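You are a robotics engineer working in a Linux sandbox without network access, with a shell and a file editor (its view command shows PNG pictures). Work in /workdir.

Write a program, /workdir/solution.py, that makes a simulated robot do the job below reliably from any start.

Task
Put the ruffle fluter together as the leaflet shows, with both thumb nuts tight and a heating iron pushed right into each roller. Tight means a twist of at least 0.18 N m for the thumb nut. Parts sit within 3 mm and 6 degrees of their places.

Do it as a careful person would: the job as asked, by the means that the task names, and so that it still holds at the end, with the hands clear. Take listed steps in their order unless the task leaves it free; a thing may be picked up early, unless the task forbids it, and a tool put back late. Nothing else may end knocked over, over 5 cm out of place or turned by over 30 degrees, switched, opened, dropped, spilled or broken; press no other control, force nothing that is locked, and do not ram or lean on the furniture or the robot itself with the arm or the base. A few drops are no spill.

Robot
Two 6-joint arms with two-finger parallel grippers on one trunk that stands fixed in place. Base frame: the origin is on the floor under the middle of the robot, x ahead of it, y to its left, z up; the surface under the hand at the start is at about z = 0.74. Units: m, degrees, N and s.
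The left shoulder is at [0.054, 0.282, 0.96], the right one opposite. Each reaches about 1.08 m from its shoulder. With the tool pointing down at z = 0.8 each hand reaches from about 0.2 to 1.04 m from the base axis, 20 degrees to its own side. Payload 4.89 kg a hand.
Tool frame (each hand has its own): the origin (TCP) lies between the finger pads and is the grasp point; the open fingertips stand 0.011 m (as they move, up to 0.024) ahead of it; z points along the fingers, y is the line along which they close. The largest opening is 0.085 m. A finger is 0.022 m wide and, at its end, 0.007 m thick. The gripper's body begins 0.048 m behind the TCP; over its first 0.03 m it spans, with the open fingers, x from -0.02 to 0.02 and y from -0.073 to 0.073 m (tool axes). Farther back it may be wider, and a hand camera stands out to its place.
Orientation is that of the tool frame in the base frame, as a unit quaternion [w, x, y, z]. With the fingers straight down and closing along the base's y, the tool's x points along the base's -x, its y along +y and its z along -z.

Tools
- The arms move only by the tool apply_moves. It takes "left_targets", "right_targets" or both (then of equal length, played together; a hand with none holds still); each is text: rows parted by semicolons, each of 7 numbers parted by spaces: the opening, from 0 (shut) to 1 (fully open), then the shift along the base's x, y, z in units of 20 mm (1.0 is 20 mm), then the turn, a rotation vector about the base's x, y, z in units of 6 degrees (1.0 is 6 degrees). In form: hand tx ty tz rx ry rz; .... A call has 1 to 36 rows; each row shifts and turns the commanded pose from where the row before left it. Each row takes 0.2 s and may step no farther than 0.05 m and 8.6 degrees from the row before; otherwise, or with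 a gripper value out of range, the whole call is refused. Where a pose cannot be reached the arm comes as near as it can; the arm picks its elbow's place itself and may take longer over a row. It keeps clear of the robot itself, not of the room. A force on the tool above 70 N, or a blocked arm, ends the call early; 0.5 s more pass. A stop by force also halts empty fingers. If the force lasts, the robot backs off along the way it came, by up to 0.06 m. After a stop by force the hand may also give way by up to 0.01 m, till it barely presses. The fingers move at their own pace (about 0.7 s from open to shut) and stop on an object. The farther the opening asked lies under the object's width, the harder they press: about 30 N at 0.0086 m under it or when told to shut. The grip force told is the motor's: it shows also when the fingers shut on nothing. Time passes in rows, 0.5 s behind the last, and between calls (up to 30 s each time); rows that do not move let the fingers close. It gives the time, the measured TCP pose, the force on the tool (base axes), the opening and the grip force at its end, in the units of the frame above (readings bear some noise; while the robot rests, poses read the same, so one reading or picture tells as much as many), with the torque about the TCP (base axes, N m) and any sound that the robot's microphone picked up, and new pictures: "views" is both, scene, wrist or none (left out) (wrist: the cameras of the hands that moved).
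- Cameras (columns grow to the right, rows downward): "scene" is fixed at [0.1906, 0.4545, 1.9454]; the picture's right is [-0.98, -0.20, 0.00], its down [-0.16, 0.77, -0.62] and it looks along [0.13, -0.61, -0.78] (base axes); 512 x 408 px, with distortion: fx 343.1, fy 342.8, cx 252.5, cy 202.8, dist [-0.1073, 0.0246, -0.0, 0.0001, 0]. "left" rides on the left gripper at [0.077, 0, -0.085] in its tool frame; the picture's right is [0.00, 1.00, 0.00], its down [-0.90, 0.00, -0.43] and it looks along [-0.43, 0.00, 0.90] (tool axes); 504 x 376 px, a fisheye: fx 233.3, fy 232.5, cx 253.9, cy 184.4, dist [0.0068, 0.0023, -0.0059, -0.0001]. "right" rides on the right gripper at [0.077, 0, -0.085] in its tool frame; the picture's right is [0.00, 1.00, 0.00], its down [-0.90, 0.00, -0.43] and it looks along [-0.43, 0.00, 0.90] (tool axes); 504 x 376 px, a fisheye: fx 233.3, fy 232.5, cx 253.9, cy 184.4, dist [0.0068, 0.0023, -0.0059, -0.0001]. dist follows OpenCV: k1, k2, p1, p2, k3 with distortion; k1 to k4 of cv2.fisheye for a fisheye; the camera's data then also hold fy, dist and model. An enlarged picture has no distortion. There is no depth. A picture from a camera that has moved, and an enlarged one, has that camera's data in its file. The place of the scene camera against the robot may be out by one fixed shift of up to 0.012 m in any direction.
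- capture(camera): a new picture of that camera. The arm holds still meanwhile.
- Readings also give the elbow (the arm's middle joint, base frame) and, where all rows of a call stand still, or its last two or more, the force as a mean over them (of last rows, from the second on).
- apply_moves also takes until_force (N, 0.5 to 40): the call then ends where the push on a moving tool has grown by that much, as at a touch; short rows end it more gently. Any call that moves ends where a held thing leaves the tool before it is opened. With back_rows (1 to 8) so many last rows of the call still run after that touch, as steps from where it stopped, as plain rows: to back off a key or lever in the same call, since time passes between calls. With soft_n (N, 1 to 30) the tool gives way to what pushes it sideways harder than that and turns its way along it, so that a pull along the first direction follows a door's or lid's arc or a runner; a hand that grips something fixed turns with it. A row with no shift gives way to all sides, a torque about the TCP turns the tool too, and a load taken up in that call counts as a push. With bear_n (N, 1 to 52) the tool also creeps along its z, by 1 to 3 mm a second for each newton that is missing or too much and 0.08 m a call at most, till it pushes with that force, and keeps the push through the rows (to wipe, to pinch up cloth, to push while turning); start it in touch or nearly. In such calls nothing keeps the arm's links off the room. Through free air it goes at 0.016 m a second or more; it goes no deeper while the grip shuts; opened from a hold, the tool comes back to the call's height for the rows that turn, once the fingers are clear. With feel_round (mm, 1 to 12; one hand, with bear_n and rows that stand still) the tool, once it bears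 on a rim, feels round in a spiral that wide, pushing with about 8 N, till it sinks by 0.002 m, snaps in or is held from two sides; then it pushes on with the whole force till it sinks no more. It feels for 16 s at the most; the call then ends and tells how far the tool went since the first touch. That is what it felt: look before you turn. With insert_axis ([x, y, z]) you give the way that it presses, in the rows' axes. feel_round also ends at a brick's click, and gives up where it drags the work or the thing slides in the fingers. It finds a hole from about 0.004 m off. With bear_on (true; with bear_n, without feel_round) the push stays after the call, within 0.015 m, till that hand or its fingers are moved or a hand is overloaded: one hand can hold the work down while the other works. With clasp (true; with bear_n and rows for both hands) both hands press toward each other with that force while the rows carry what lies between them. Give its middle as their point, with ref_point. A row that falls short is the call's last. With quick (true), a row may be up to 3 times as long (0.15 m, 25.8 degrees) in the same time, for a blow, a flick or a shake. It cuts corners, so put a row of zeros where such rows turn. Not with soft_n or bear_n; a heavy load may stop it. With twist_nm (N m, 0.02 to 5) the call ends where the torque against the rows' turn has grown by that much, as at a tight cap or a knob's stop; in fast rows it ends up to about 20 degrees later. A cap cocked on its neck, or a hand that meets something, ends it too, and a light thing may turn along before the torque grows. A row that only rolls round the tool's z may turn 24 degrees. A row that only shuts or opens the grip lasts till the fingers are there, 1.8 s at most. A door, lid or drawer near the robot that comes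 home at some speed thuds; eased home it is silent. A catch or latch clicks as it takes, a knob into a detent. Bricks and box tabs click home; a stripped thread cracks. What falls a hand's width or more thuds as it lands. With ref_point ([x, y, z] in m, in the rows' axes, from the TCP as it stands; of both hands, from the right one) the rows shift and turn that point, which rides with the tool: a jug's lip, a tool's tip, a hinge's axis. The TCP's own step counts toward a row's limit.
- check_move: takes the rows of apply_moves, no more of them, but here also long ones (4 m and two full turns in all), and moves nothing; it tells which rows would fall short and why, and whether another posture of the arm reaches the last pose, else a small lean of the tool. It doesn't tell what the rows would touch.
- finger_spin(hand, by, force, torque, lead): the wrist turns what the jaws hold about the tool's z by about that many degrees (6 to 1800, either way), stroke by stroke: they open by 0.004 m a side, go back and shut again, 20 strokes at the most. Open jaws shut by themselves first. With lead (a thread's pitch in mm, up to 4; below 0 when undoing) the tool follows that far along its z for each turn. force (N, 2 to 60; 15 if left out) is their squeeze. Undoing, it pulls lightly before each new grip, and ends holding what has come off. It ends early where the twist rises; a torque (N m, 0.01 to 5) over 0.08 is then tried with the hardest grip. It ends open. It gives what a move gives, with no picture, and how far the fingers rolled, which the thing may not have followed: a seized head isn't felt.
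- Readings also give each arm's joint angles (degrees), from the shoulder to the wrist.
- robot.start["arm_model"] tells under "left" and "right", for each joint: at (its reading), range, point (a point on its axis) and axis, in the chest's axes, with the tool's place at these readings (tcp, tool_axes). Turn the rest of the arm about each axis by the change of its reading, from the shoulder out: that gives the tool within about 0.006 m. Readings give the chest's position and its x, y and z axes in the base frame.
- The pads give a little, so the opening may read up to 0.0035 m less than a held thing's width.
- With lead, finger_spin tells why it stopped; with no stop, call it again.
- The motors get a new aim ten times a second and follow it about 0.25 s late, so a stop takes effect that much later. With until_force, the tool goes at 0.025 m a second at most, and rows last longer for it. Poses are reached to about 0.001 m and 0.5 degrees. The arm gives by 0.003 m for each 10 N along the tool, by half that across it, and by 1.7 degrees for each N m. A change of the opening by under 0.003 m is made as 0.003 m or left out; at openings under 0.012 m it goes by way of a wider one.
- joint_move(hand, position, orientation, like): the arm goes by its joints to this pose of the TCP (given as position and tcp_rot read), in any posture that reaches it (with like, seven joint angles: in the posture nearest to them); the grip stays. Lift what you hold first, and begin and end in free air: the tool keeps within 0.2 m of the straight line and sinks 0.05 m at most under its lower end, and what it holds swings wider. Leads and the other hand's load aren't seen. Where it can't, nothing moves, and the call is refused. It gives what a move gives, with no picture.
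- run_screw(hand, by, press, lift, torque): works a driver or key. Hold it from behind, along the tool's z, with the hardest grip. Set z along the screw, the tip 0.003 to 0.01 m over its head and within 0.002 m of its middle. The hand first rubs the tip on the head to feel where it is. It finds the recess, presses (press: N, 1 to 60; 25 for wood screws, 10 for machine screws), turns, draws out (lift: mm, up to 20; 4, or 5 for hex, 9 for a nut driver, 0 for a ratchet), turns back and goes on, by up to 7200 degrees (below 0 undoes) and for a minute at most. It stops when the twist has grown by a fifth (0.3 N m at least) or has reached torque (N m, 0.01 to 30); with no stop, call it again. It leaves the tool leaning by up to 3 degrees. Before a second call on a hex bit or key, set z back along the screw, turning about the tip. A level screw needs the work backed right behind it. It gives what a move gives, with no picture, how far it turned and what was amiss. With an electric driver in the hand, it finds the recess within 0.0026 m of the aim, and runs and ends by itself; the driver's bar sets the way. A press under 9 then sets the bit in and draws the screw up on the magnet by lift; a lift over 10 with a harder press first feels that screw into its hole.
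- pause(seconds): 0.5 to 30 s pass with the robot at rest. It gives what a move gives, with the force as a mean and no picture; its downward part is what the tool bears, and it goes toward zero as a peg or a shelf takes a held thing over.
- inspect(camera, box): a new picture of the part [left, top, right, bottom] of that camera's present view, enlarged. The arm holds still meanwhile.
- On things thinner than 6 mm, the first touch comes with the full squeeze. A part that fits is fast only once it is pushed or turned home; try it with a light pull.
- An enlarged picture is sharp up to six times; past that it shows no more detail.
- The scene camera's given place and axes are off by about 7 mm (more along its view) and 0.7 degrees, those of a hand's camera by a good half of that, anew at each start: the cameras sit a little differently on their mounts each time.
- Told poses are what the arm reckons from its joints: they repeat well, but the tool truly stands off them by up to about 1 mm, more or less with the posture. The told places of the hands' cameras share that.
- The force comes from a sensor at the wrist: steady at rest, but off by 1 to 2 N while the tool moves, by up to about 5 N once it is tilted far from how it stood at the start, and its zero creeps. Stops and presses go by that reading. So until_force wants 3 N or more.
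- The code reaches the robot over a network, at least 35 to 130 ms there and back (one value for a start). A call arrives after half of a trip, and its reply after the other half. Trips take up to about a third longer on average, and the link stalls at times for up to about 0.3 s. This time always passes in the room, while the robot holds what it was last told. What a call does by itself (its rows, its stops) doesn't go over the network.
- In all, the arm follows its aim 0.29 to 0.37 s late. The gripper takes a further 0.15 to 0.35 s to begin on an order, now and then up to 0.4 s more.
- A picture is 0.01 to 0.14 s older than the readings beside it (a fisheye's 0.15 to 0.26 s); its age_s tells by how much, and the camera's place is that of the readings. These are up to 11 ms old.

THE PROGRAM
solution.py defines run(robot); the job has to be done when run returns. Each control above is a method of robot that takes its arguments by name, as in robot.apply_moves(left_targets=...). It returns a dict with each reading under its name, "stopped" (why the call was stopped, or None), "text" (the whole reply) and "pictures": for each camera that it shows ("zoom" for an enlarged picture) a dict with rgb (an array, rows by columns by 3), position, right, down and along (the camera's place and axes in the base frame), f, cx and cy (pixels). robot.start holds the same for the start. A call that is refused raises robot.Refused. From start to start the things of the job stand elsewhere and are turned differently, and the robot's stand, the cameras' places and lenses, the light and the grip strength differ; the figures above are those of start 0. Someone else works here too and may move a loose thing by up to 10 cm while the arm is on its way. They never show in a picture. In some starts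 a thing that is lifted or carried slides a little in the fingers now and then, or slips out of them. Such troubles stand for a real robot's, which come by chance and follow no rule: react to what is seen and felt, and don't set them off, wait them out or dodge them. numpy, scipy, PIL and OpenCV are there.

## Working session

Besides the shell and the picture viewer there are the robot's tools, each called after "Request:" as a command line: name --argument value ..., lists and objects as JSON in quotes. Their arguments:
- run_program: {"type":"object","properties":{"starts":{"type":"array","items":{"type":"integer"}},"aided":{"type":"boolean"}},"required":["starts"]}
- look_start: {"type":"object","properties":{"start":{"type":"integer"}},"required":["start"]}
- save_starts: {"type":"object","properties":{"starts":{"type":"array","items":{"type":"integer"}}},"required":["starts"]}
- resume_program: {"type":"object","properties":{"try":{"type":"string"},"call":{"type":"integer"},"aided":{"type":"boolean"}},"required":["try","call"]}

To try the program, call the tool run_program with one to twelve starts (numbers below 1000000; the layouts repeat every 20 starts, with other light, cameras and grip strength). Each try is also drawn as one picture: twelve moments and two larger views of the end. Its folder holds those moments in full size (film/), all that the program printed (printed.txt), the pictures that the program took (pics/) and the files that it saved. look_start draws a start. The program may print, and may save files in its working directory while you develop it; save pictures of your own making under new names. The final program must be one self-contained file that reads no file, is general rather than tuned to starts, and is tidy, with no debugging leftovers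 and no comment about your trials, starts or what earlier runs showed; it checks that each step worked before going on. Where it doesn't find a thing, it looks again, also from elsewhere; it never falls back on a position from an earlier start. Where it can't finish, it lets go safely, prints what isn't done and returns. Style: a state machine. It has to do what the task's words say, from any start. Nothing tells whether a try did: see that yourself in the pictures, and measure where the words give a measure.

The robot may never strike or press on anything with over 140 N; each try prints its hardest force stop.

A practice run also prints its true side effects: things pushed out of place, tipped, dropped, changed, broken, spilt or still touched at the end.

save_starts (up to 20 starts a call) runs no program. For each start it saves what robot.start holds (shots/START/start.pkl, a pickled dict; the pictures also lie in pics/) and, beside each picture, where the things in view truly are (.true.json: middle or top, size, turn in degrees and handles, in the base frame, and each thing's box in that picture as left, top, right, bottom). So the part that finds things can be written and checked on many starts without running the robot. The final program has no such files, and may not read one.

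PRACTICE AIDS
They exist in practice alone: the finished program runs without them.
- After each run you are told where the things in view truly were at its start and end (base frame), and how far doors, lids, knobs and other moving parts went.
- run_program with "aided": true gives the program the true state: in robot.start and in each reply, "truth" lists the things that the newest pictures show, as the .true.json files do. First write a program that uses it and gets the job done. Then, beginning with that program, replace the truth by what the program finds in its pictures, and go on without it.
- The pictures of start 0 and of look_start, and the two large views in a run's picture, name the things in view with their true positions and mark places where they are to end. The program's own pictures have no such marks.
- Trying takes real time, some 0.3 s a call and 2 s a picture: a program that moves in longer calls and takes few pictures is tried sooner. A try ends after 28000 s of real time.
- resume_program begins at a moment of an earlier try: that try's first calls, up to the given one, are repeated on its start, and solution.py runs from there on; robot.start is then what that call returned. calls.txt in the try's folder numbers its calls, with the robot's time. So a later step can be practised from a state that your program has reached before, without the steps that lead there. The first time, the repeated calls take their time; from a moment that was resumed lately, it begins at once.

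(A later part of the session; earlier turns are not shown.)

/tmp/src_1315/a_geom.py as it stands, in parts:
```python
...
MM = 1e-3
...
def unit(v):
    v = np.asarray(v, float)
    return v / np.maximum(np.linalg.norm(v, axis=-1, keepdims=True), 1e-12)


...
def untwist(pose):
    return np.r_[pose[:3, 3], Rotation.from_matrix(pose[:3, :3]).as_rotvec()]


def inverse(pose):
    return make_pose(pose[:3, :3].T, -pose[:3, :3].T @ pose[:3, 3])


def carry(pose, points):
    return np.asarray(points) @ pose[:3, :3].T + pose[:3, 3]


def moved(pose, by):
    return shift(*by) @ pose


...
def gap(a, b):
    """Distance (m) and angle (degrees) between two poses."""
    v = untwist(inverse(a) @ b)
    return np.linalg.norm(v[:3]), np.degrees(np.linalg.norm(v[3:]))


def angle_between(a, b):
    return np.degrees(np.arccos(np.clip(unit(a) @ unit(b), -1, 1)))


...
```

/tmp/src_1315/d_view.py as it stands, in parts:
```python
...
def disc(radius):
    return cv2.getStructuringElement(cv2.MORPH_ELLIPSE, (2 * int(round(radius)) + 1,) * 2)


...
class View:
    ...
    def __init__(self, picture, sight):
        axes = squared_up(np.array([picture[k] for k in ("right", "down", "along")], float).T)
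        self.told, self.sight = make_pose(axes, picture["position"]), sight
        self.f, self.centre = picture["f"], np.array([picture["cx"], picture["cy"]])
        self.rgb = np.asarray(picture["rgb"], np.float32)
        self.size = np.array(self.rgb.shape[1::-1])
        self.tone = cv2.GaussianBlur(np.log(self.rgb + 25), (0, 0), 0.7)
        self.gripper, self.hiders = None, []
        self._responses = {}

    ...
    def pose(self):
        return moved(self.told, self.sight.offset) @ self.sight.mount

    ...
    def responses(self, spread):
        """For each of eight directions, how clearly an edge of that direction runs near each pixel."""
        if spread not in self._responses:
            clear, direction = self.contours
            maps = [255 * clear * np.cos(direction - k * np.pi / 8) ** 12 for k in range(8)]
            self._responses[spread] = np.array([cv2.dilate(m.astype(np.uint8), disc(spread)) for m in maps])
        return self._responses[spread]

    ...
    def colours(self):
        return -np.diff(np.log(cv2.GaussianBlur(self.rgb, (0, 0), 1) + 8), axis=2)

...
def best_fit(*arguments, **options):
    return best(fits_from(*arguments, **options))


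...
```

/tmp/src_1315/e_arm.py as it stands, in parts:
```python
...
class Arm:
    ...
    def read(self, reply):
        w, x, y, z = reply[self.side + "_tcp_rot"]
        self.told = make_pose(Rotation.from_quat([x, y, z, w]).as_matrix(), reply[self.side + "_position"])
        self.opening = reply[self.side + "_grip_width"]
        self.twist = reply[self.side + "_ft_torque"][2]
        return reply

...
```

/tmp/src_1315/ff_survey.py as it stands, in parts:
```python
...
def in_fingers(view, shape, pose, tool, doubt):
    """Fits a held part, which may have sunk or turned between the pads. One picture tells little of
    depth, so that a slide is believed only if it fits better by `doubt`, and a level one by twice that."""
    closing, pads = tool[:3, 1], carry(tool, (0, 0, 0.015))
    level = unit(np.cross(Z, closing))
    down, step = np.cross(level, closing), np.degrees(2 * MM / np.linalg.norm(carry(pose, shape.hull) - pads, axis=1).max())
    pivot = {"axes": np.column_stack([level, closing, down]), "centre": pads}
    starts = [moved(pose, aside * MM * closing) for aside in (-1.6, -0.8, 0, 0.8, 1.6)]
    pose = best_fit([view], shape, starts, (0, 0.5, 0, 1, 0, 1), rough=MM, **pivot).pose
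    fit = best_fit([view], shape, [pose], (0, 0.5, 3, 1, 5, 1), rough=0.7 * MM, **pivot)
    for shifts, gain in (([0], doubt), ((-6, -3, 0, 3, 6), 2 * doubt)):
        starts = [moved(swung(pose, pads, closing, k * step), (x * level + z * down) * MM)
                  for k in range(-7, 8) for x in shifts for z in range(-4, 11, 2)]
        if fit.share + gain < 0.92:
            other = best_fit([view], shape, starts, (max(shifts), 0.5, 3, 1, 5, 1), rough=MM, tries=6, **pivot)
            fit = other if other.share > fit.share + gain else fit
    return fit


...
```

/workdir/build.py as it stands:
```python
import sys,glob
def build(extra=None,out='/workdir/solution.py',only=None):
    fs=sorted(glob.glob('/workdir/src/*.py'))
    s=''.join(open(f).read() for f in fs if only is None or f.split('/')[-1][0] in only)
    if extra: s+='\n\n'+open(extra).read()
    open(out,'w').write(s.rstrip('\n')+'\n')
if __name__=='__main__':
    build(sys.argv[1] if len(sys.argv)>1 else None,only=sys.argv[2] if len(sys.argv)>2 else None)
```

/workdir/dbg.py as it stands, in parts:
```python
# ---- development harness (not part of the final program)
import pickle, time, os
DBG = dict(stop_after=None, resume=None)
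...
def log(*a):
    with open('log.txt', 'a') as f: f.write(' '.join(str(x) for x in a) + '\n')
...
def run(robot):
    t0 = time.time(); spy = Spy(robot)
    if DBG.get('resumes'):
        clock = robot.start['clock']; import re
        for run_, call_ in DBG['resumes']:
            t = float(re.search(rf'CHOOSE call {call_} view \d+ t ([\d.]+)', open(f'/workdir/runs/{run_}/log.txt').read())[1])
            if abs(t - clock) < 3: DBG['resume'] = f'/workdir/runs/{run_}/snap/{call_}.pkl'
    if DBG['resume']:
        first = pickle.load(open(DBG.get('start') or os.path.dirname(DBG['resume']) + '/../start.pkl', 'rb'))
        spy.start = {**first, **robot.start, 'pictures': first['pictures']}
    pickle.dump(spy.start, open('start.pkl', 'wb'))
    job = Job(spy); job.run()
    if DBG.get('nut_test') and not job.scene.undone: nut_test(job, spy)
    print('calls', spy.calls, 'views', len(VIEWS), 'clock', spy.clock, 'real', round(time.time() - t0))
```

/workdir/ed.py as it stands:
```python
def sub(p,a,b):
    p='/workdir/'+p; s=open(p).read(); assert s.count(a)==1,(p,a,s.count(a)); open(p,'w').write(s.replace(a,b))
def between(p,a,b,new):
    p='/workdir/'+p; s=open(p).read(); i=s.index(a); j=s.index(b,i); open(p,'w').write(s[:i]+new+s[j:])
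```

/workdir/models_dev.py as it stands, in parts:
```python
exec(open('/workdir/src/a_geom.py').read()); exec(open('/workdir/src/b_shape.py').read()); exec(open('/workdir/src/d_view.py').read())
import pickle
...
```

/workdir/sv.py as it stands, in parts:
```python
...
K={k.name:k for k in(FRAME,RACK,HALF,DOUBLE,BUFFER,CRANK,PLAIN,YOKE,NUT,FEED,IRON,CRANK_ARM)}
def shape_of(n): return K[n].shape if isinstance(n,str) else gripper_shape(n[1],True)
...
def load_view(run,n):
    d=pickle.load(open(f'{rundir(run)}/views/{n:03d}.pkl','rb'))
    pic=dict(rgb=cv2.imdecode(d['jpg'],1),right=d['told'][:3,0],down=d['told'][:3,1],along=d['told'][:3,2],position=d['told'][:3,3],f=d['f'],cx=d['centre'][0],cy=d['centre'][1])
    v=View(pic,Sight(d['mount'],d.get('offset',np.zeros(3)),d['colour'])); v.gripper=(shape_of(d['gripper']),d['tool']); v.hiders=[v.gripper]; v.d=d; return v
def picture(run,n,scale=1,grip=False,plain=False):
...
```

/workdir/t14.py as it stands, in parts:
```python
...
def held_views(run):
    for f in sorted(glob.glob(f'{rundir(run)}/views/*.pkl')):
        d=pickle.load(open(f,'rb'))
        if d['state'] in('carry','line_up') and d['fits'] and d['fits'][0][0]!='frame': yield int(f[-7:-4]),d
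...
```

```bash
cd /workdir; cat > t34.py <<'E'
from t14 import *
import multiprocessing as mp
def one(c):
    run,n=c; v=load_view(run,n); d=v.d; name,pose,share,start,hid=d['fits'][0]; v.hiders=[(shape_of(a),b) for a,b in hid]; tool=d['tool']
    k=K[name]; closing,pads=tool[:3,1],carry(tool,(0,0,.015)); start=moved(start,1.6*MM*closing)
    g=min(k.grips,key=lambda g:sum(gap(g.tool,inverse(start)@tool)*np.array([1000,1]))); shape=g.shape or k.shape
    level=unit(np.cross(Z,closing)); down=np.cross(level,closing); pivot={"axes":np.column_stack([level,closing,down]),"centre":pads}
    p=best_fit([v],shape,[moved(start,s*MM*closing) for s in (-1.6,-.8,0,.8,1.6)],(0,.5,0,1,0,1),rough=MM,**pivot).pose
    nn=unit(np.cross(pads-v.eye,closing)); ang=angle_between(pads-v.eye,-Z)
    dd=unit(.16*(nn@level)*level+(nn@down)*down)
    out=[]
    for ax,lee in ((pivot['axes'],(0,.5,3,1,5,1)),(np.column_stack([np.cross(closing,dd),closing,dd]),(0,.5,3,1,5,1)),(pivot['axes'],(1,.5,3,1,5,1))):
        f=best_fit([v],shape,[p],lee,rough=.7*MM,axes=ax,centre=pads)
        ch=f.pose@inverse(start); out.append([f.share,*(pivot['axes'].T@(carry(ch,pads)-pads)/MM)[[0,2]],np.degrees(untwist(ch)[3:])@closing])
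    return run,n,name,ang,np.array(out)
C=[(r[5:],n) for r in sorted(glob.glob('runs/034_start*')) for n,d in held_views(r[5:]) if d['state']=='carry']
with mp.Pool(2) as p: R=p.map(one,C)
pickle.dump(R,open('/tmp/t34.pkl','wb'))
for name in sorted({r[2] for r in R}):
    for lo,hi in((0,25),(25,99)):
        a=np.array([r[4] for r in R if r[2]==name and lo<=r[3]<hi])
        if len(a): print(name,lo,len(a),' | '.join(f'sh {np.mean(a[:,i,0]):.2f} lev {np.median(a[:,i,1]):.1f}±{np.std(a[:,i,1]):.1f} dn {np.median(a[:,i,2]):.1f}±{np.std(a[:,i,2]):.1f} rot±{np.std(a[:,i,3]):.1f}' for i in range(3)))
for r in R:
    if r[3]<25 and r[2]!='heating iron': print(r[0][-2:],r[1],r[2],round(r[3]),np.round(r[4],2).tolist())
E
time python3 t34.py
```

```text
crank roller 25 6 sh 0.79 lev 0.0±0.0 dn 0.0±0.5 rot±0.7 | sh 0.79 lev 0.0±0.1 dn 0.1±0.4 rot±0.7 | sh 0.80 lev 0.2±0.1 dn -0.1±0.4 rot±0.5
double bearing 0 2 sh 0.81 lev 0.0±0.0 dn 0.3±0.7 rot±0.4 | sh 0.81 lev -0.1±0.0 dn -0.1±0.1 rot±0.4 | sh 0.81 lev -0.0±0.0 dn 0.4±0.6 rot±0.4
double bearing 25 13 sh 0.90 lev 0.0±0.0 dn 0.1±0.4 rot±0.6 | sh 0.90 lev 0.0±0.1 dn 0.1±0.3 rot±0.6 | sh 0.92 lev -0.1±0.3 dn 0.4±0.2 rot±0.5
feed block 0 2 sh 0.94 lev 0.0±0.0 dn 0.6±0.1 rot±0.1 | sh 0.90 lev 0.1±0.0 dn 0.3±0.1 rot±0.1 | sh 0.95 lev -0.1±0.1 dn 0.7±0.1 rot±0.1
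feed block 25 4 sh 0.90 lev 0.0±0.0 dn -0.1±0.1 rot±0.2 | sh 0.89 lev -0.0±0.0 dn -0.1±0.1 rot±0.2 | sh 0.89 lev -0.0±0.1 dn -0.1±0.1 rot±0.2
half bearing 0 11 sh 0.90 lev 0.0±0.0 dn 0.1±0.8 rot±0.6 | sh 0.92 lev 0.0±0.2 dn 0.0±0.2 rot±0.3 | sh 0.93 lev 0.1±0.3 dn 0.6±0.5 rot±0.3
half bearing 25 22 sh 0.91 lev 0.0±0.0 dn -0.0±0.3 rot±0.5 | sh 0.91 lev -0.0±0.0 dn -0.0±0.2 rot±0.5 | sh 0.93 lev -0.4±0.3 dn 0.3±0.2 rot±0.5
heating iron 25 13 sh 0.80 lev -0.0±0.0 dn -0.1±0.3 rot±0.3 | sh 0.80 lev -0.0±0.0 dn -0.1±0.2 rot±0.3 | sh 0.80 lev 0.1±0.2 dn 0.0±0.2 rot±0.3
plain roller 25 6 sh 0.73 lev 0.0±0.0 dn 0.2±0.5 rot±0.4 | sh 0.72 lev -0.0±0.1 dn -0.0±0.4 rot±0.4 | sh 0.73 lev 0.0±0.1 dn -0.1±0.3 rot±0.4
rubber buffer 25 15 sh 0.90 lev -0.0±0.0 dn 0.1±0.4 rot±0.5 | sh 0.91 lev 0.0±0.1 dn 0.1±0.3 rot±0.5 | sh 0.91 lev 0.0±0.4 dn 0.2±0.6 rot±0.5
thumb nut 25 16 sh 0.86 lev -0.0±0.0 dn 0.2±0.4 rot±0.8 | sh 0.87 lev 0.0±0.1 dn 0.2±0.3 rot±0.8 | sh 0.90 lev 0.4±0.4 dn -0.4±0.3 rot±0.7
yoke 25 7 sh 0.82 lev 0.0±0.0 dn -0.2±0.3 rot±0.2 | sh 0.83 lev -0.0±0.0 dn -0.3±0.1 rot±0.4 | sh 0.86 lev -0.1±0.2 dn -0.1±0.3 rot±0.2
60 38 half bearing 23 [[0.92, -0.0, -0.56, -0.85], [0.92, -0.15, -0.38, -0.23], [0.93, -0.36, 0.17, -0.09]]
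60 106 feed block 23 [[0.95, 0.01, 0.71, 0.12], [0.95, 0.16, 0.43, 0.12], [0.97, 0.08, 0.61, 0.12]]
62 44 half bearing 8 [[0.85, 0.0, 2.53, 1.08], [0.96, -0.68, 0.62, -0.05], [0.96, -0.54, 1.02, -0.46]]
62 59 half bearing 22 [[0.9, 0.0, 0.1, -0.47], [0.9, 0.02, 0.04, -0.44], [0.92, -0.34, 0.85, 0.05]]
62 100 half bearing 8 [[0.9, 0.01, -0.55, 0.62], [0.92, 0.1, -0.1, 0.53], [0.92, 0.1, -0.05, 0.53]]
62 136 feed block 23 [[0.92, 0.0, 0.51, 0.36], [0.84, 0.11, 0.26, 0.33], [0.94, -0.18, 0.72, 0.27]]
63 51 double bearing 22 [[0.85, -0.0, -0.31, 0.19], [0.85, -0.06, -0.15, 0.18], [0.85, -0.06, -0.16, 0.17]]
76 35 half bearing 22 [[0.92, -0.0, 0.31, -0.25], [0.93, 0.05, 0.13, -0.24], [0.93, -0.12, 0.62, -0.15]]
76 42 half bearing 7 [[0.85, 0.01, 0.34, 0.36], [0.85, -0.05, 0.05, 0.44], [0.89, 0.27, 1.46, -0.06]]
76 51 half bearing 7 [[0.92, 0.01, -0.23, 0.09], [0.93, 0.12, -0.08, -0.34], [0.92, 0.2, 0.32, -0.45]]
76 55 half bearing 8 [[0.87, 0.0, 0.37, -0.75], [0.87, -0.06, 0.06, -0.68], [0.87, 0.06, 0.63, -0.82]]
76 92 double bearing 7 [[0.77, 0.0, 1.0, -0.53], [0.77, -0.06, 0.05, -0.62], [0.77, 0.01, 1.02, -0.53]]
76 124 half bearing 8 [[0.92, 0.01, 0.13, 0.1], [0.91, -0.01, 0.02, 0.12], [0.93, 0.07, 0.3, -0.06]]
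76 128 half bearing 7 [[0.96, 0.0, -0.53, 0.05], [0.96, 0.12, -0.1, -0.04], [0.98, 0.22, 1.17, -0.07]]
78 36 half bearing 21 [[0.94, -0.0, 0.3, -0.25], [0.94, 0.05, 0.12, -0.27], [0.93, -0.24, 1.1, -0.04]]
real	0m29.343s
user	0m55.414s
sys	0m0.927s
```

```bash
cd /workdir; python3 - <<'E'
from ed import *
sub('src/ff_survey.py','''    down, step = np.cross(level, closing), np.degrees(2 * MM / np.linalg.norm(carry(pose, shape.hull) - pads, axis=1).max())
    pivot = {"axes": np.column_stack([level, closing, down]), "centre": pads}
    starts = [moved(pose, aside * MM * closing) for aside in (-1.6, -0.8, 0, 0.8, 1.6)]
    pose = best_fit([view], shape, starts, (0, 0.5, 0, 1, 0, 1), rough=MM, **pivot).pose
    fit = best_fit([view], shape, [pose], (0, 0.5, 3, 1, 5, 1), rough=0.7 * MM, **pivot)
''','''    down, shown = np.cross(level, closing), unit(np.cross(pads - view.eye, closing))
    likely = unit(shown @ down * down + shown @ level * level / 6)
    step = np.degrees(2 * MM / np.linalg.norm(carry(pose, shape.hull) - pads, axis=1).max())

    def fitted(starts, leeway, way, **options):
        axes = np.column_stack([np.cross(closing, way), closing, way])
        return best_fit([view], shape, starts, leeway, axes=axes, centre=pads, **options)

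    starts = [moved(pose, aside * MM * closing) for aside in (-1.6, -0.8, 0, 0.8, 1.6)]
    pose = fitted(starts, (0, 0.5, 0, 1, 0, 1), down, rough=MM).pose
    fit = fitted([pose], (0, 0.5, 3, 1, 5, 1), likely, rough=0.7 * MM)
''')
sub('src/ff_survey.py','''other = best_fit([view], shape, starts, (max(shifts), 0.5, 3, 1, 5, 1), rough=MM, tries=6, **pivot)''','''other = fitted(starts, (max(shifts), 0.5, 3, 1, 5, 1), down, rough=MM, tries=6)''')
E
cat > t35.py <<'E'
import glob,re,sys
for r in sorted(sum((glob.glob(f'runs/{p}*') for p in sys.argv[1:]),[])):
    try: L=open(r+'/log.txt').read().split('\n')
    except: continue
    seqs=[];cur=None
    for i,l in enumerate(L):
        if l.startswith('   plan'): cur=[re.sub(r'\[.*?\] ->','->',l[8:].split(' grip')[0])]; seqs.append(cur)
        if l.startswith('INSERT'):
            a=[]
            for m in L[i+1:]:
                if not m.startswith(' '): break
                if m.startswith('   at'): a.append(re.match(r'   at (\[.*?\])',m)[1].replace(', ',' '))
            cur.append(a[0]+('>'+a[-1] if a[-1]!=a[0] else '') if a else '-')
    for s in seqs:
        if len(s)>2: print(r[5:],*s)
E
python3 t35.py 028 029 03
```

```text
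028_start49 left half bearing -> right lower half bearing tilts 45 45 [-0.1 -0.1 71.2] [-0.1 0.2 1.8]
032_start49 right half bearing -> right upper half bearing tilts 45 45 [-0.4 0.6 28.5] [0.2 0.2 18.5]
033_start50 right half bearing -> left upper half bearing tilts 0 0 [0.6 -0.0 29.6] [0.1 -0.4 29.1] [-0.5 -0.2 29.1] [-0.4 -0.6 29.2]
033_start50 right half bearing -> left upper half bearing tilts 0 0 [0.1 0.2 21.4] [0.4 -0.1 13.5]
034_start60 right half bearing -> left lower half bearing tilts 15 15 [-0.1 -1.7 70.8] [-0.0 0.8 12.3]
034_start62 right half bearing -> right lower half bearing tilts 45 45 [0.4 1.8 71.2] [-0.1 1.6 69.2] [-0.1 1.8 68.8] [0.1 1.7 68.8]
034_start62 left half bearing -> right lower half bearing tilts 15 15 [0.2 -0.1 71.5] [0.2 -0.2 13.1]
034_start62 right plain roller -> plain roller tilts 2 0 [-0.5 -0.8 12.2]>[2.4 0.1 3.8] [0.2 0.0 0.7]
034_start62 left half bearing -> right upper half bearing tilts 45 45 [0.3 0.3 29.1] [0.4 -0.3 17.9]
034_start73 left rubber buffer -> right rubber buffer tilts 15 15 [-0.0 1.2 6.3] [-0.1 0.3 -0.1]
034_start73 left heating iron -> upper heating iron tilts 27 30 [-101.2 0.7 0.4] [-3.1 -0.3 -0.3]
034_start76 left half bearing -> right upper half bearing tilts 45 45 [-0.4 -0.2 26.5] [0.1 -0.2 18.3]
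```

```bash
cd /workdir; python3 - <<'E'
from ed import *
sub('src/d_view.py','''        self.rgb = np.asarray(picture["rgb"], np.float32)
''','''        self.rgb = np.asarray(picture["rgb"])
''')
sub('src/d_view.py','np.log(self.rgb + 25)','np.log(self.rgb.astype(np.float32) + 25)')
sub('src/d_view.py','cv2.GaussianBlur(self.rgb, (0, 0), 1)','cv2.GaussianBlur(self.rgb.astype(np.float32), (0, 0), 1)')
sub('src/d_view.py','''            self._responses[spread] = np.array([cv2.dilate(m.astype(np.uint8), disc(spread)) for m in maps])''','''            self._responses = {spread: np.array([cv2.dilate(m.astype(np.uint8), disc(spread)) for m in maps])}''')
sub('dbg.py',"import pickle, time, os","import pickle, time, os, resource")
sub('dbg.py',"'real', round(time.time() - t0))","'real', round(time.time() - t0), 'cpu', round(time.process_time()), 'MB', resource.getrusage(resource.RUSAGE_SELF).ru_maxrss >> 10)")
E
python3 t14.py half 034_start62 | head -14; python3 build.py dbg.py
(for i in $(seq 1 400); do echo "$(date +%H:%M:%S) $(free -m | awk '/Mem/{print $3}')"; sleep 15; done > /tmp/mem.txt 2>&1 &)
```

```text
start62 35 carry half bearing 0.97 was 0.97 [0.1 2.1 0.1] [-0.   0.1  0.2] 0.4
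start62 36 line_up half bearing 0.96 was 0.96 [-0.1  0.2 -0.1] [-0.2 -0.1 -0.4] 0.4
start62 40 carry half bearing 0.78 was 0.81 [0.1 1.3 0.1] [0.4 0.  0.1] 0.4
start62 41 line_up half bearing 0.99 was 0.66 [-1.3  0.7  0.2] [-0.1 -0.3  0.1] 0.4
start62 44 carry half bearing 0.96 was 0.56 [-0.9  1.4 -0.1] [-1.1 -0.  -0.4] 0.4
start62 45 line_up half bearing 0.97 was 0.76 [-0.2  0.7 -0.1] [ 0.1 -0.2  0.5] 0.4
start62 47 line_up half bearing 0.91 was 0.83 [0.2 2.  0. ] [-0.3  1.4 -0.4] 0.4
start62 49 line_up half bearing 0.86 was 0.79 [0.2 1.4 0.1] [ 0.   0.1 -0.2] 0.4
start62 51 line_up half bearing 0.9 was 0.88 [-0.   1.9 -0. ] [-0.3 -0.1  0.1] 0.4
start62 59 carry half bearing 0.91 was 0.92 [-0.   1.8  0. ] [ 0.3 -0.4  0. ] 0.4
start62 60 line_up half bearing 0.88 was 0.64 [ 0.  -0.2 -0.7] [-0.4  0.9  0. ] 0.4
start62 62 line_up half bearing 0.74 was 0.75 [ 0.1  1.6 -0.5] [0.1 1.2 0.1] 0.4
start62 90 carry half bearing 0.9 was 0.89 [-0.   0.9 -0. ] [ 0.  -0.   0.1] 0.4
start62 91 line_up half bearing 0.92 was 0.84 [0.2 1.3 0.4] [0.2 0.5 0.2] 0.4
```

Request:
run_program --starts '[86,87,91,92,95,99,89,90]'

```text
start 86: the program ran to its end; ended at 1725 s after 719 calls; force stops 0; side effects: none; picture: runs/035_start86/film.png
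truly, at the start (base frame, m): half bearing middle [0.783, 0.03, 0.748], turned 76.0 degrees; half bearing middle [0.551, 0.004, 0.748], turned -57.0 degrees; double bearing middle [0.693, 0.332, 0.755], turned 21.0 degrees; rubber buffer middle [0.822, -0.055, 0.747], turned -125.0 degrees; half bearing middle [0.599, 0.231, 0.748], turned 30.0 degrees; half bearing middle [0.529, 0.052, 0.748], turned -64.0 degrees; double bearing middle [0.504, 0.29, 0.755], turned 88.0 degrees; rubber buffer middle [0.8, 0.077, 0.747], turned -63.0 degrees; crank roller middle [0.479, -0.216, 0.755], turned -112.0 degrees; plain roller middle [0.768, -0.301, 0.784], turned -109.0 degrees; heating iron middle [0.823, -0.304, 0.774], turned -109.0 degrees; heating iron middle [0.866, -0.318, 0.774], turned -109.0 degrees; fluter yoke middle [0.868, 0.268, 0.753], turned 36.0 degrees; feed block middle [0.679, 0.107, 0.767], turned -77.0 degrees; thumb nut middle [0.833, 0.022, 0.748], turned 86.0 degrees; thumb nut middle [0.826, -0.161, 0.748], turned 7.0 degrees
truly, at the end (base frame, m): half bearing middle [0.7, -0.012, 0.782], turned 90.0 degrees; half bearing middle [0.7, -0.012, 0.828], turned 90.0 degrees; double bearing middle [0.7, -0.012, 0.805], turned -90.0 degrees; rubber buffer middle [0.7, -0.128, 0.842], turned -90.0 degrees; half bearing middle [0.7, -0.128, 0.828], turned 90.0 degrees; half bearing middle [0.7, -0.128, 0.782], turned -90.0 degrees; double bearing middle [0.7, -0.128, 0.805], turned -90.0 degrees; rubber buffer middle [0.7, -0.012, 0.842], turned 90.0 degrees; crank roller middle [0.7, -0.09, 0.779], turned -90.0 degrees; plain roller middle [0.7, -0.071, 0.819], turned 90.0 degrees; heating iron middle [0.7, -0.036, 0.819], turned -90.0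 degrees; heating iron middle [0.7, -0.036, 0.789], turned -90.0 degrees; fluter yoke middle [0.701, -0.069, 0.863], turned -90.0 degrees; feed block middle [0.655, -0.071, 0.779], turned 90.0 degrees; thumb nut middle [0.719, -0.128, 0.864], turned 31.0 degrees; thumb nut middle [0.719, -0.012, 0.864], turned 135.0 degrees
PICK: the double bearing is not where it was seen
CARRY: the right hand was stopped: stopped in row 5 (right hand): the held thing left the tool; the commanded pose is now the measured one
The fluter is put together.
calls 719 views 140 clock 1725.3 real 2106 cpu 316 MB 381

start 87: the program ran to its end; ended at 1545 s after 669 calls; force stops 0; side effects: none; picture: runs/035_start87/film.png
truly, at the start (base frame, m): half bearing middle [0.513, -0.08, 0.748], turned -48.0 degrees; half bearing middle [0.463, -0.03, 0.748], turned -88.0 degrees; double bearing middle [0.638, 0.142, 0.755], turned -119.0 degrees; rubber buffer middle [0.562, 0.179, 0.747], turned 59.0 degrees; half bearing middle [0.799, -0.061, 0.748], turned 62.0 degrees; half bearing middle [0.646, 0.051, 0.748], turned -59.0 degrees; double bearing middle [0.846, 0.048, 0.755], turned 62.0 degrees; rubber buffer middle [0.744, -0.225, 0.747], turned -52.0 degrees; crank roller middle [0.528, -0.322, 0.755], turned 123.0 degrees; plain roller middle [0.741, -0.375, 0.784], turned -77.0 degrees; heating iron middle [0.789, -0.348, 0.774], turned -77.0 degrees; heating iron middle [0.833, -0.338, 0.774], turned -77.0 degrees; fluter yoke middle [0.806, 0.153, 0.753], turned 103.0 degrees; feed block middle [0.498, -0.135, 0.767], turned -171.0 degrees; thumb nut middle [0.764, -0.175, 0.748], turned 174.0 degrees; thumb nut middle [0.733, -0.129, 0.748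], turned -109.0 degrees
truly, at the end (base frame, m): half bearing middle [0.65, -0.178, 0.782], turned 90.0 degrees; half bearing middle [0.65, -0.062, 0.828], turned -90.0 degrees; double bearing middle [0.65, -0.062, 0.805], turned -90.0 degrees; rubber buffer middle [0.65, -0.178, 0.842], turned 90.0 degrees; half bearing middle [0.65, -0.062, 0.782], turned 90.0 degrees; half bearing middle [0.65, -0.178, 0.828], turned 90.0 degrees; double bearing middle [0.65, -0.178, 0.805], turned -90.0 degrees; rubber buffer middle [0.65, -0.062, 0.842], turned -90.0 degrees; crank roller middle [0.65, -0.14, 0.779], turned -90.0 degrees; plain roller middle [0.65, -0.121, 0.819], turned -90.0 degrees; heating iron middle [0.65, -0.086, 0.819], turned -90.0 degrees; heating iron middle [0.65, -0.086, 0.789], turned -90.0 degrees; fluter yoke middle [0.651, -0.119, 0.863], turned -90.0 degrees; feed block middle [0.606, -0.12, 0.779], turned -90.0 degrees; thumb nut middle [0.669, -0.062, 0.864], turned -79.0 degrees; thumb nut middle [0.669, -0.178, 0.864], turned 61.0 degrees
PICK: the half bearing is not where it was seen
The fluter is put together.
calls 669 views 126 clock 1545.0 real 1946 cpu 245 MB 395

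start 91: the program ran to its end; ended at 1810 s after 950 calls; force stops 0; side effects: none; picture: runs/035_start91/film.png
truly, at the start (base frame, m): half bearing middle [0.698, 0.143, 0.748], turned -180.0 degrees; half bearing middle [0.563, 0.084, 0.748], turned -104.0 degrees; double bearing middle [0.718, 0.205, 0.755], turned -142.0 degrees; rubber buffer middle [0.554, -0.073, 0.747], turned -153.0 degrees; half bearing middle [0.678, 0.261, 0.748], turned 99.0 degrees; half bearing middle [0.632, 0.057, 0.748], turned -113.0 degrees; double bearing middle [0.66, -0.032, 0.755], turned 96.0 degrees; rubber buffer middle [0.795, 0.266, 0.747], turned 69.0 degrees; crank roller middle [0.711, -0.353, 0.755], turned -87.0 degrees; plain roller middle [0.836, -0.313, 0.784], turned -89.0 degrees; heating iron middle [0.889, -0.297, 0.774], turned -89.0 degrees; heating iron middle [0.934, -0.297, 0.774], turned -89.0 degrees; fluter yoke middle [0.849, 0.146, 0.753], turned 36.0 degrees; feed block middle [0.609, -0.268, 0.767], turned 83.0 degrees; thumb nut middle [0.823, -0.132, 0.748], turned -118.0 degrees; thumb nut middle [0.855, -0.187, 0.748], turned -25.0 degrees
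truly, at the end (base frame, m): half bearing middle [0.75, -0.062, 0.782], turned 90.0 degrees; half bearing middle [0.75, -0.062, 0.828], turned -90.0 degrees; double bearing middle [0.75, -0.062, 0.805], turned -90.0 degrees; rubber buffer middle [0.75, -0.177, 0.842], turned 90.0 degrees; half bearing middle [0.75, -0.178, 0.782], turned 90.0 degrees; half bearing middle [0.75, -0.178, 0.828], turned 90.0 degrees; double bearing middle [0.75, -0.178, 0.805], turned 90.0 degrees; rubber buffer middle [0.75, -0.061, 0.842], turned 90.0 degrees; crank roller middle [0.749, -0.141, 0.779], turned -90.0 degrees; plain roller middle [0.75, -0.121, 0.819], turned 90.0 degrees; heating iron middle [0.75, -0.086, 0.789], turned -90.0 degrees; heating iron middle [0.75, -0.086, 0.819], turned -90.0 degrees; fluter yoke middle [0.751, -0.119, 0.863], turned -90.0 degrees; feed block middle [0.705, -0.12, 0.779], turned 90.0 degrees; thumb nut middle [0.769, -0.178, 0.864], turned 158.0 degrees; thumb nut middle [0.769, -0.062, 0.864], turned 66.0 degrees
PICK: the half bearing is not where it was seen
CARRY: the right hand was stopped: stopped in row 8 (right hand): the held thing left the tool; the commanded pose is now the measured one
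The fluter is put together.
calls 950 views 138 clock 1810.0 real 2392 cpu 239 MB 360

start 92: the program ran to its end; ended at 1466 s after 657 calls; force stops 0; side effects: none; picture: runs/035_start92/film.png
truly, at the start (base frame, m): half bearing middle [0.751, 0.23, 0.748], turned 99.0 degrees; half bearing middle [0.569, 0.245, 0.748], turned -103.0 degrees; double bearing middle [0.783, 0.172, 0.755], turned -178.0 degrees; rubber buffer middle [0.838, 0.125, 0.747], turned -69.0 degrees; half bearing middle [0.559, 0.076, 0.748], turned 52.0 degrees; half bearing middle [0.504, 0.052, 0.748], turned -89.0 degrees; double bearing middle [0.598, 0.389, 0.755], turned 60.0 degrees; rubber buffer middle [0.516, 0.277, 0.747], turned 67.0 degrees; crank roller middle [0.714, -0.211, 0.774], turned -97.0 degrees; plain roller middle [0.776, -0.198, 0.784], turned -97.0 degrees; heating iron middle [0.83, -0.19, 0.774], turned -97.0 degrees; heating iron middle [0.875, -0.195, 0.774], turned -97.0 degrees; fluter yoke middle [0.876, 0.262, 0.753], turned -80.0 degrees; feed block middle [0.786, -0.06, 0.767], turned 115.0 degrees; thumb nut middle [0.847, 0.075, 0.748], turned 38.0 degrees; thumb nut middle [0.848, -0.056, 0.748], turned 136.0 degrees
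truly, at the end (base frame, m): half bearing middle [0.7, -0.028, 0.782], turned 90.0 degrees; half bearing middle [0.7, -0.028, 0.828], turned -90.0 degrees; double bearing middle [0.7, -0.028, 0.805], turned 90.0 degrees; rubber buffer middle [0.7, -0.028, 0.842], turned 90.0 degrees; half bearing middle [0.7, 0.088, 0.782], turned -90.0 degrees; half bearing middle [0.7, 0.088, 0.828], turned 90.0 degrees; double bearing middle [0.7, 0.088, 0.805], turned -90.0 degrees; rubber buffer middle [0.7, 0.088, 0.842], turned 90.0 degrees; crank roller middle [0.699, 0.009, 0.779], turned -90.0 degrees; plain roller middle [0.7, 0.029, 0.819], turned 90.0 degrees; heating iron middle [0.7, 0.064, 0.789], turned -90.0 degrees; heating iron middle [0.7, 0.065, 0.819], turned -90.0 degrees; fluter yoke middle [0.701, 0.031, 0.863], turned 90.0 degrees; feed block middle [0.655, 0.029, 0.779], turned -89.0 degrees; thumb nut middle [0.719, 0.088, 0.864], turned 141.0 degrees; thumb nut middle [0.719, -0.028, 0.864], turned 23.0 degrees
PICK: the rubber buffer is not where it was seen
The fluter is put together.
calls 657 views 122 clock 1465.7 real 1852 cpu 196 MB 410

start 95: the program ran to its end; ended at 1869 s after 903 calls; force stops 0; side effects: none; picture: runs/035_start95/film.png
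truly, at the start (base frame, m): half bearing middle [0.484, 0.014, 0.748], turned -138.0 degrees; half bearing middle [0.59, -0.039, 0.748], turned -83.0 degrees; double bearing middle [0.75, 0.023, 0.755], turned 156.0 degrees; rubber buffer middle [0.595, -0.099, 0.747], turned 138.0 degrees; half bearing middle [0.662, 0.06, 0.748], turned 175.0 degrees; half bearing middle [0.604, 0.0, 0.748], turned -92.0 degrees; double bearing middle [0.681, -0.003, 0.755], turned 112.0 degrees; rubber buffer middle [0.599, 0.159, 0.747], turned 39.0 degrees; crank roller middle [0.499, -0.173, 0.755], turned 99.0 degrees; plain roller middle [0.792, -0.322, 0.784], turned -72.0 degrees; heating iron middle [0.837, -0.291, 0.774], turned -72.0 degrees; heating iron middle [0.88, -0.277, 0.774], turned -72.0 degrees; fluter yoke middle [0.853, 0.128, 0.753], turned -115.0 degrees; feed block middle [0.837, -0.014, 0.767], turned -115.0 degrees; thumb nut middle [0.847, -0.097, 0.748], turned -63.0 degrees; thumb nut middle [0.83, -0.157, 0.748], turned -100.0 degrees
truly, at the end (base frame, m): half bearing middle [0.7, -0.178, 0.782], turned -90.0 degrees; half bearing middle [0.7, -0.062, 0.828], turned -90.0 degrees; double bearing middle [0.7, -0.178, 0.805], turned 90.0 degrees; rubber buffer middle [0.7, -0.178, 0.842], turned 90.0 degrees; half bearing middle [0.7, -0.062, 0.782], turned -90.0 degrees; half bearing middle [0.7, -0.178, 0.828], turned -90.0 degrees; double bearing middle [0.7, -0.062, 0.805], turned -90.0 degrees; rubber buffer middle [0.7, -0.062, 0.842], turned 90.0 degrees; crank roller middle [0.7, -0.141, 0.779], turned -90.0 degrees; plain roller middle [0.7, -0.121, 0.819], turned 90.0 degrees; heating iron middle [0.7, -0.086, 0.819], turned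 -90.0 degrees; heating iron middle [0.7, -0.086, 0.789], turned -90.0 degrees; fluter yoke middle [0.701, -0.119, 0.863], turned -90.0 degrees; feed block middle [0.655, -0.12, 0.779], turned -90.0 degrees; thumb nut middle [0.719, -0.062, 0.864], turned 32.0 degrees; thumb nut middle [0.719, -0.178, 0.864], turned -179.0 degrees
CARRY: the right hand was stopped: stopped in row 8 (right hand): the held thing left the tool; the commanded pose is now the measured one
The fluter is put together.
calls 903 views 129 clock 1868.9 real 2761 cpu 412 MB 411

start 99: the program ran to its end; ended at 2067 s after 841 calls; force stops 0; side effects: none; picture: runs/035_start99/film.png
truly, at the start (base frame, m): half bearing middle [0.703, 0.032, 0.748], turned -23.0 degrees; half bearing middle [0.509, 0.108, 0.748], turned -88.0 degrees; double bearing middle [0.427, 0.264, 0.755], turned 1.0 degrees; rubber buffer middle [0.557, 0.127, 0.747], turned 96.0 degrees; half bearing middle [0.543, -0.047, 0.748], turned -101.0 degrees; half bearing middle [0.462, -0.001, 0.748], turned -55.0 degrees; double bearing middle [0.728, -0.068, 0.755], turned 20.0 degrees; rubber buffer middle [0.599, 0.279, 0.747], turned -125.0 degrees; crank roller middle [0.56, -0.269, 0.755], turned -45.0 degrees; plain roller middle [0.741, -0.3, 0.784], turned -92.0 degrees; heating iron middle [0.795, -0.287, 0.774], turned -92.0 degrees; heating iron middle [0.84, -0.289, 0.774], turned -92.0 degrees; fluter yoke middle [0.724, 0.193, 0.753], turned -121.0 degrees; feed block middle [0.851, 0.216, 0.767], turned -145.0 degrees; thumb nut middle [0.832, 0.071, 0.748], turned 24.0 degrees; thumb nut middle [0.838, -0.037, 0.748], turned 38.0 degrees
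truly, at the end (base frame, m): half bearing middle [0.65, -0.012, 0.782], turned 90.0 degrees; half bearing middle [0.509, 0.108, 0.748], turned -88.0 degrees; double bearing middle [0.427, 0.264, 0.755], turned 1.0 degrees; rubber buffer middle [0.557, 0.127, 0.747], turned 96.0 degrees; half bearing middle [0.65, -0.128, 0.782], turned -90.0 degrees; half bearing middle [0.462, -0.001, 0.748], turned -55.0 degrees; double bearing middle [0.728, -0.068, 0.755], turned 20.0 degrees; rubber buffer middle [0.599, 0.279, 0.747], turned -125.0 degrees; crank roller middle [0.65, -0.09, 0.779], turned -90.0 degrees; plain roller middle [0.741, -0.3, 0.784], turned -92.0 degrees; heating iron middle [0.795, -0.287, 0.774], turned -92.0 degrees; heating iron middle [0.84, -0.289, 0.774], turned -92.0 degrees; fluter yoke middle [0.724, 0.193, 0.753], turned -121.0 degrees; feed block middle [0.851, 0.216, 0.767], turned -145.0 degrees; thumb nut middle [0.832, 0.071, 0.748], turned 24.0 degrees; thumb nut middle [0.838, -0.037, 0.748], turned 38.0 degrees
CHECK: there is no place to look from
CHOOSE: no crank roller is to be seen
CHOOSE: no crank roller is to be seen
CHOOSE: no crank roller is to be seen
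CHOOSE: no crank roller is to be seen
CHOOSE: no crank roller is to be seen
CHOOSE: no crank roller is to be seen
Not done: crank roller, left double bearing, right double bearing, plain roller, left upper half bearing, right upper half bearing, left rubber buffer, right rubber buffer, yoke, left thumb nut, right thumb nut, feed block, lower heating iron, upper heating iron
calls 841 views 247 clock 2067.0 real 2572 cpu 915 MB 411

start 89: the program ran to its end; ended at 2076 s after 853 calls; force stops 0; side effects: none; picture: runs/035_start89/film.png
truly, at the start (base frame, m): half bearing middle [0.602, 0.05, 0.748], turned -64.0 degrees; half bearing middle [0.541, 0.173, 0.748], turned -73.0 degrees; double bearing middle [0.792, 0.086, 0.755], turned 50.0 degrees; rubber buffer middle [0.484, 0.399, 0.747], turned -90.0 degrees; half bearing middle [0.838, 0.355, 0.748], turned 44.0 degrees; half bearing middle [0.673, 0.154, 0.748], turned -120.0 degrees; double bearing middle [0.794, 0.406, 0.755], turned -45.0 degrees; rubber buffer middle [0.504, 0.045, 0.747], turned -5.0 degrees; crank roller middle [0.512, -0.132, 0.755], turned 169.0 degrees; plain roller middle [0.763, -0.206, 0.784], turned -68.0 degrees; heating iron middle [0.806, -0.172, 0.774], turned -68.0 degrees; heating iron middle [0.847, -0.155, 0.774], turned -68.0 degrees; fluter yoke middle [0.804, 0.219, 0.753], turned 164.0 degrees; feed block middle [0.576, -0.023, 0.767], turned -76.0 degrees; thumb nut middle [0.866, 0.108, 0.748], turned -59.0 degrees; thumb nut middle [0.826, 0.005, 0.748], turned -149.0 degrees
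truly, at the end (base frame, m): half bearing middle [0.7, 0.088, 0.782], turned -90.0 degrees; half bearing middle [0.541, 0.173, 0.748], turned -73.0 degrees; double bearing middle [0.792, 0.086, 0.755], turned 50.0 degrees; rubber buffer middle [0.484, 0.399, 0.747], turned -90.0 degrees; half bearing middle [0.838, 0.355, 0.748], turned 44.0 degrees; half bearing middle [0.7, -0.028, 0.782], turned 90.0 degrees; double bearing middle [0.794, 0.406, 0.755], turned -45.0 degrees; rubber buffer middle [0.504, 0.045, 0.747], turned -5.0 degrees; crank roller middle [0.701, 0.011, 0.779], turned -90.0 degrees; plain roller middle [0.763, -0.206, 0.784], turned -68.0 degrees; heating iron middle [0.806, -0.172, 0.774], turned -68.0 degrees; heating iron middle [0.847, -0.155, 0.774], turned -68.0 degrees; fluter yoke middle [0.804, 0.219, 0.753], turned 164.0 degrees; feed block middle [0.576, -0.023, 0.767], turned -76.0 degrees; thumb nut middle [0.866, 0.108, 0.748], turned -59.0 degrees; thumb nut middle [0.826, 0.005, 0.748], turned -149.0 degrees
CHECK: there is no place to look from
CHOOSE: no crank roller is to be seen
CHOOSE: no crank roller is to be seen
CHOOSE: no crank roller is to be seen
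CHOOSE: no crank roller is to be seen
CHOOSE: no crank roller is to be seen
CHOOSE: no crank roller is to be seen
CHOOSE: no crank roller is to be seen
Not done: crank roller, left double bearing, right double bearing, plain roller, left upper half bearing, right upper half bearing, left rubber buffer, right rubber buffer, yoke, left thumb nut, right thumb nut, feed block, lower heating iron, upper heating iron
calls 853 views 259 clock 2075.8 real 2712 cpu 1041 MB 394

start 90: the program ran to its end; ended at 1548 s after 696 calls; force stops 0; side effects: none; picture: runs/035_start90/film.png
truly, at the start (base frame, m): half bearing middle [0.783, 0.088, 0.748], turned -169.0 degrees; half bearing middle [0.478, 0.179, 0.748], turned -111.0 degrees; double bearing middle [0.413, 0.285, 0.755], turned -51.0 degrees; rubber buffer middle [0.759, 0.388, 0.747], turned 12.0 degrees; half bearing middle [0.517, 0.119, 0.748], turned 86.0 degrees; half bearing middle [0.465, 0.085, 0.748], turned -81.0 degrees; double bearing middle [0.844, 0.223, 0.755], turned -173.0 degrees; rubber buffer middle [0.495, 0.302, 0.747], turned 30.0 degrees; crank roller middle [0.668, -0.099, 0.755], turned 5.0 degrees; plain roller middle [0.643, -0.249, 0.784], turned -87.0 degrees; heating iron middle [0.695, -0.231, 0.774], turned -87.0 degrees; heating iron middle [0.74, -0.229, 0.774], turned -87.0 degrees; fluter yoke middle [0.691, 0.219, 0.753], turned -97.0 degrees; feed block middle [0.796, 0.151, 0.767], turned -165.0 degrees; thumb nut middle [0.728, 0.052, 0.748], turned -45.0 degrees; thumb nut middle [0.804, -0.039, 0.748], turned -19.0 degrees
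truly, at the end (base frame, m): half bearing middle [0.65, -0.028, 0.782], turned 90.0 degrees; half bearing middle [0.65, 0.088, 0.828], turned -90.0 degrees; double bearing middle [0.65, -0.028, 0.805], turned -90.0 degrees; rubber buffer middle [0.65, 0.088, 0.842], turned 90.0 degrees; half bearing middle [0.65, 0.088, 0.782], turned 90.0 degrees; half bearing middle [0.65, -0.028, 0.828], turned -90.0 degrees; double bearing middle [0.65, 0.088, 0.805], turned -90.0 degrees; rubber buffer middle [0.65, -0.028, 0.842], turned 90.0 degrees; crank roller middle [0.649, 0.01, 0.779], turned -90.0 degrees; plain roller middle [0.65, 0.029, 0.819], turned -90.0 degrees; heating iron middle [0.65, 0.064, 0.819], turned -90.0 degrees; heating iron middle [0.65, 0.064, 0.789], turned -90.0 degrees; fluter yoke middle [0.651, 0.031, 0.863], turned 90.0 degrees; feed block middle [0.605, 0.029, 0.779], turned -90.0 degrees; thumb nut middle [0.669, -0.028, 0.864], turned 31.0 degrees; thumb nut middle [0.669, 0.088, 0.864], turned 168.0 degrees
PICK: the double bearing is not where it was seen
The fluter is put together.
calls 696 views 124 clock 1547.7 real 1969 cpu 258 MB 376
```

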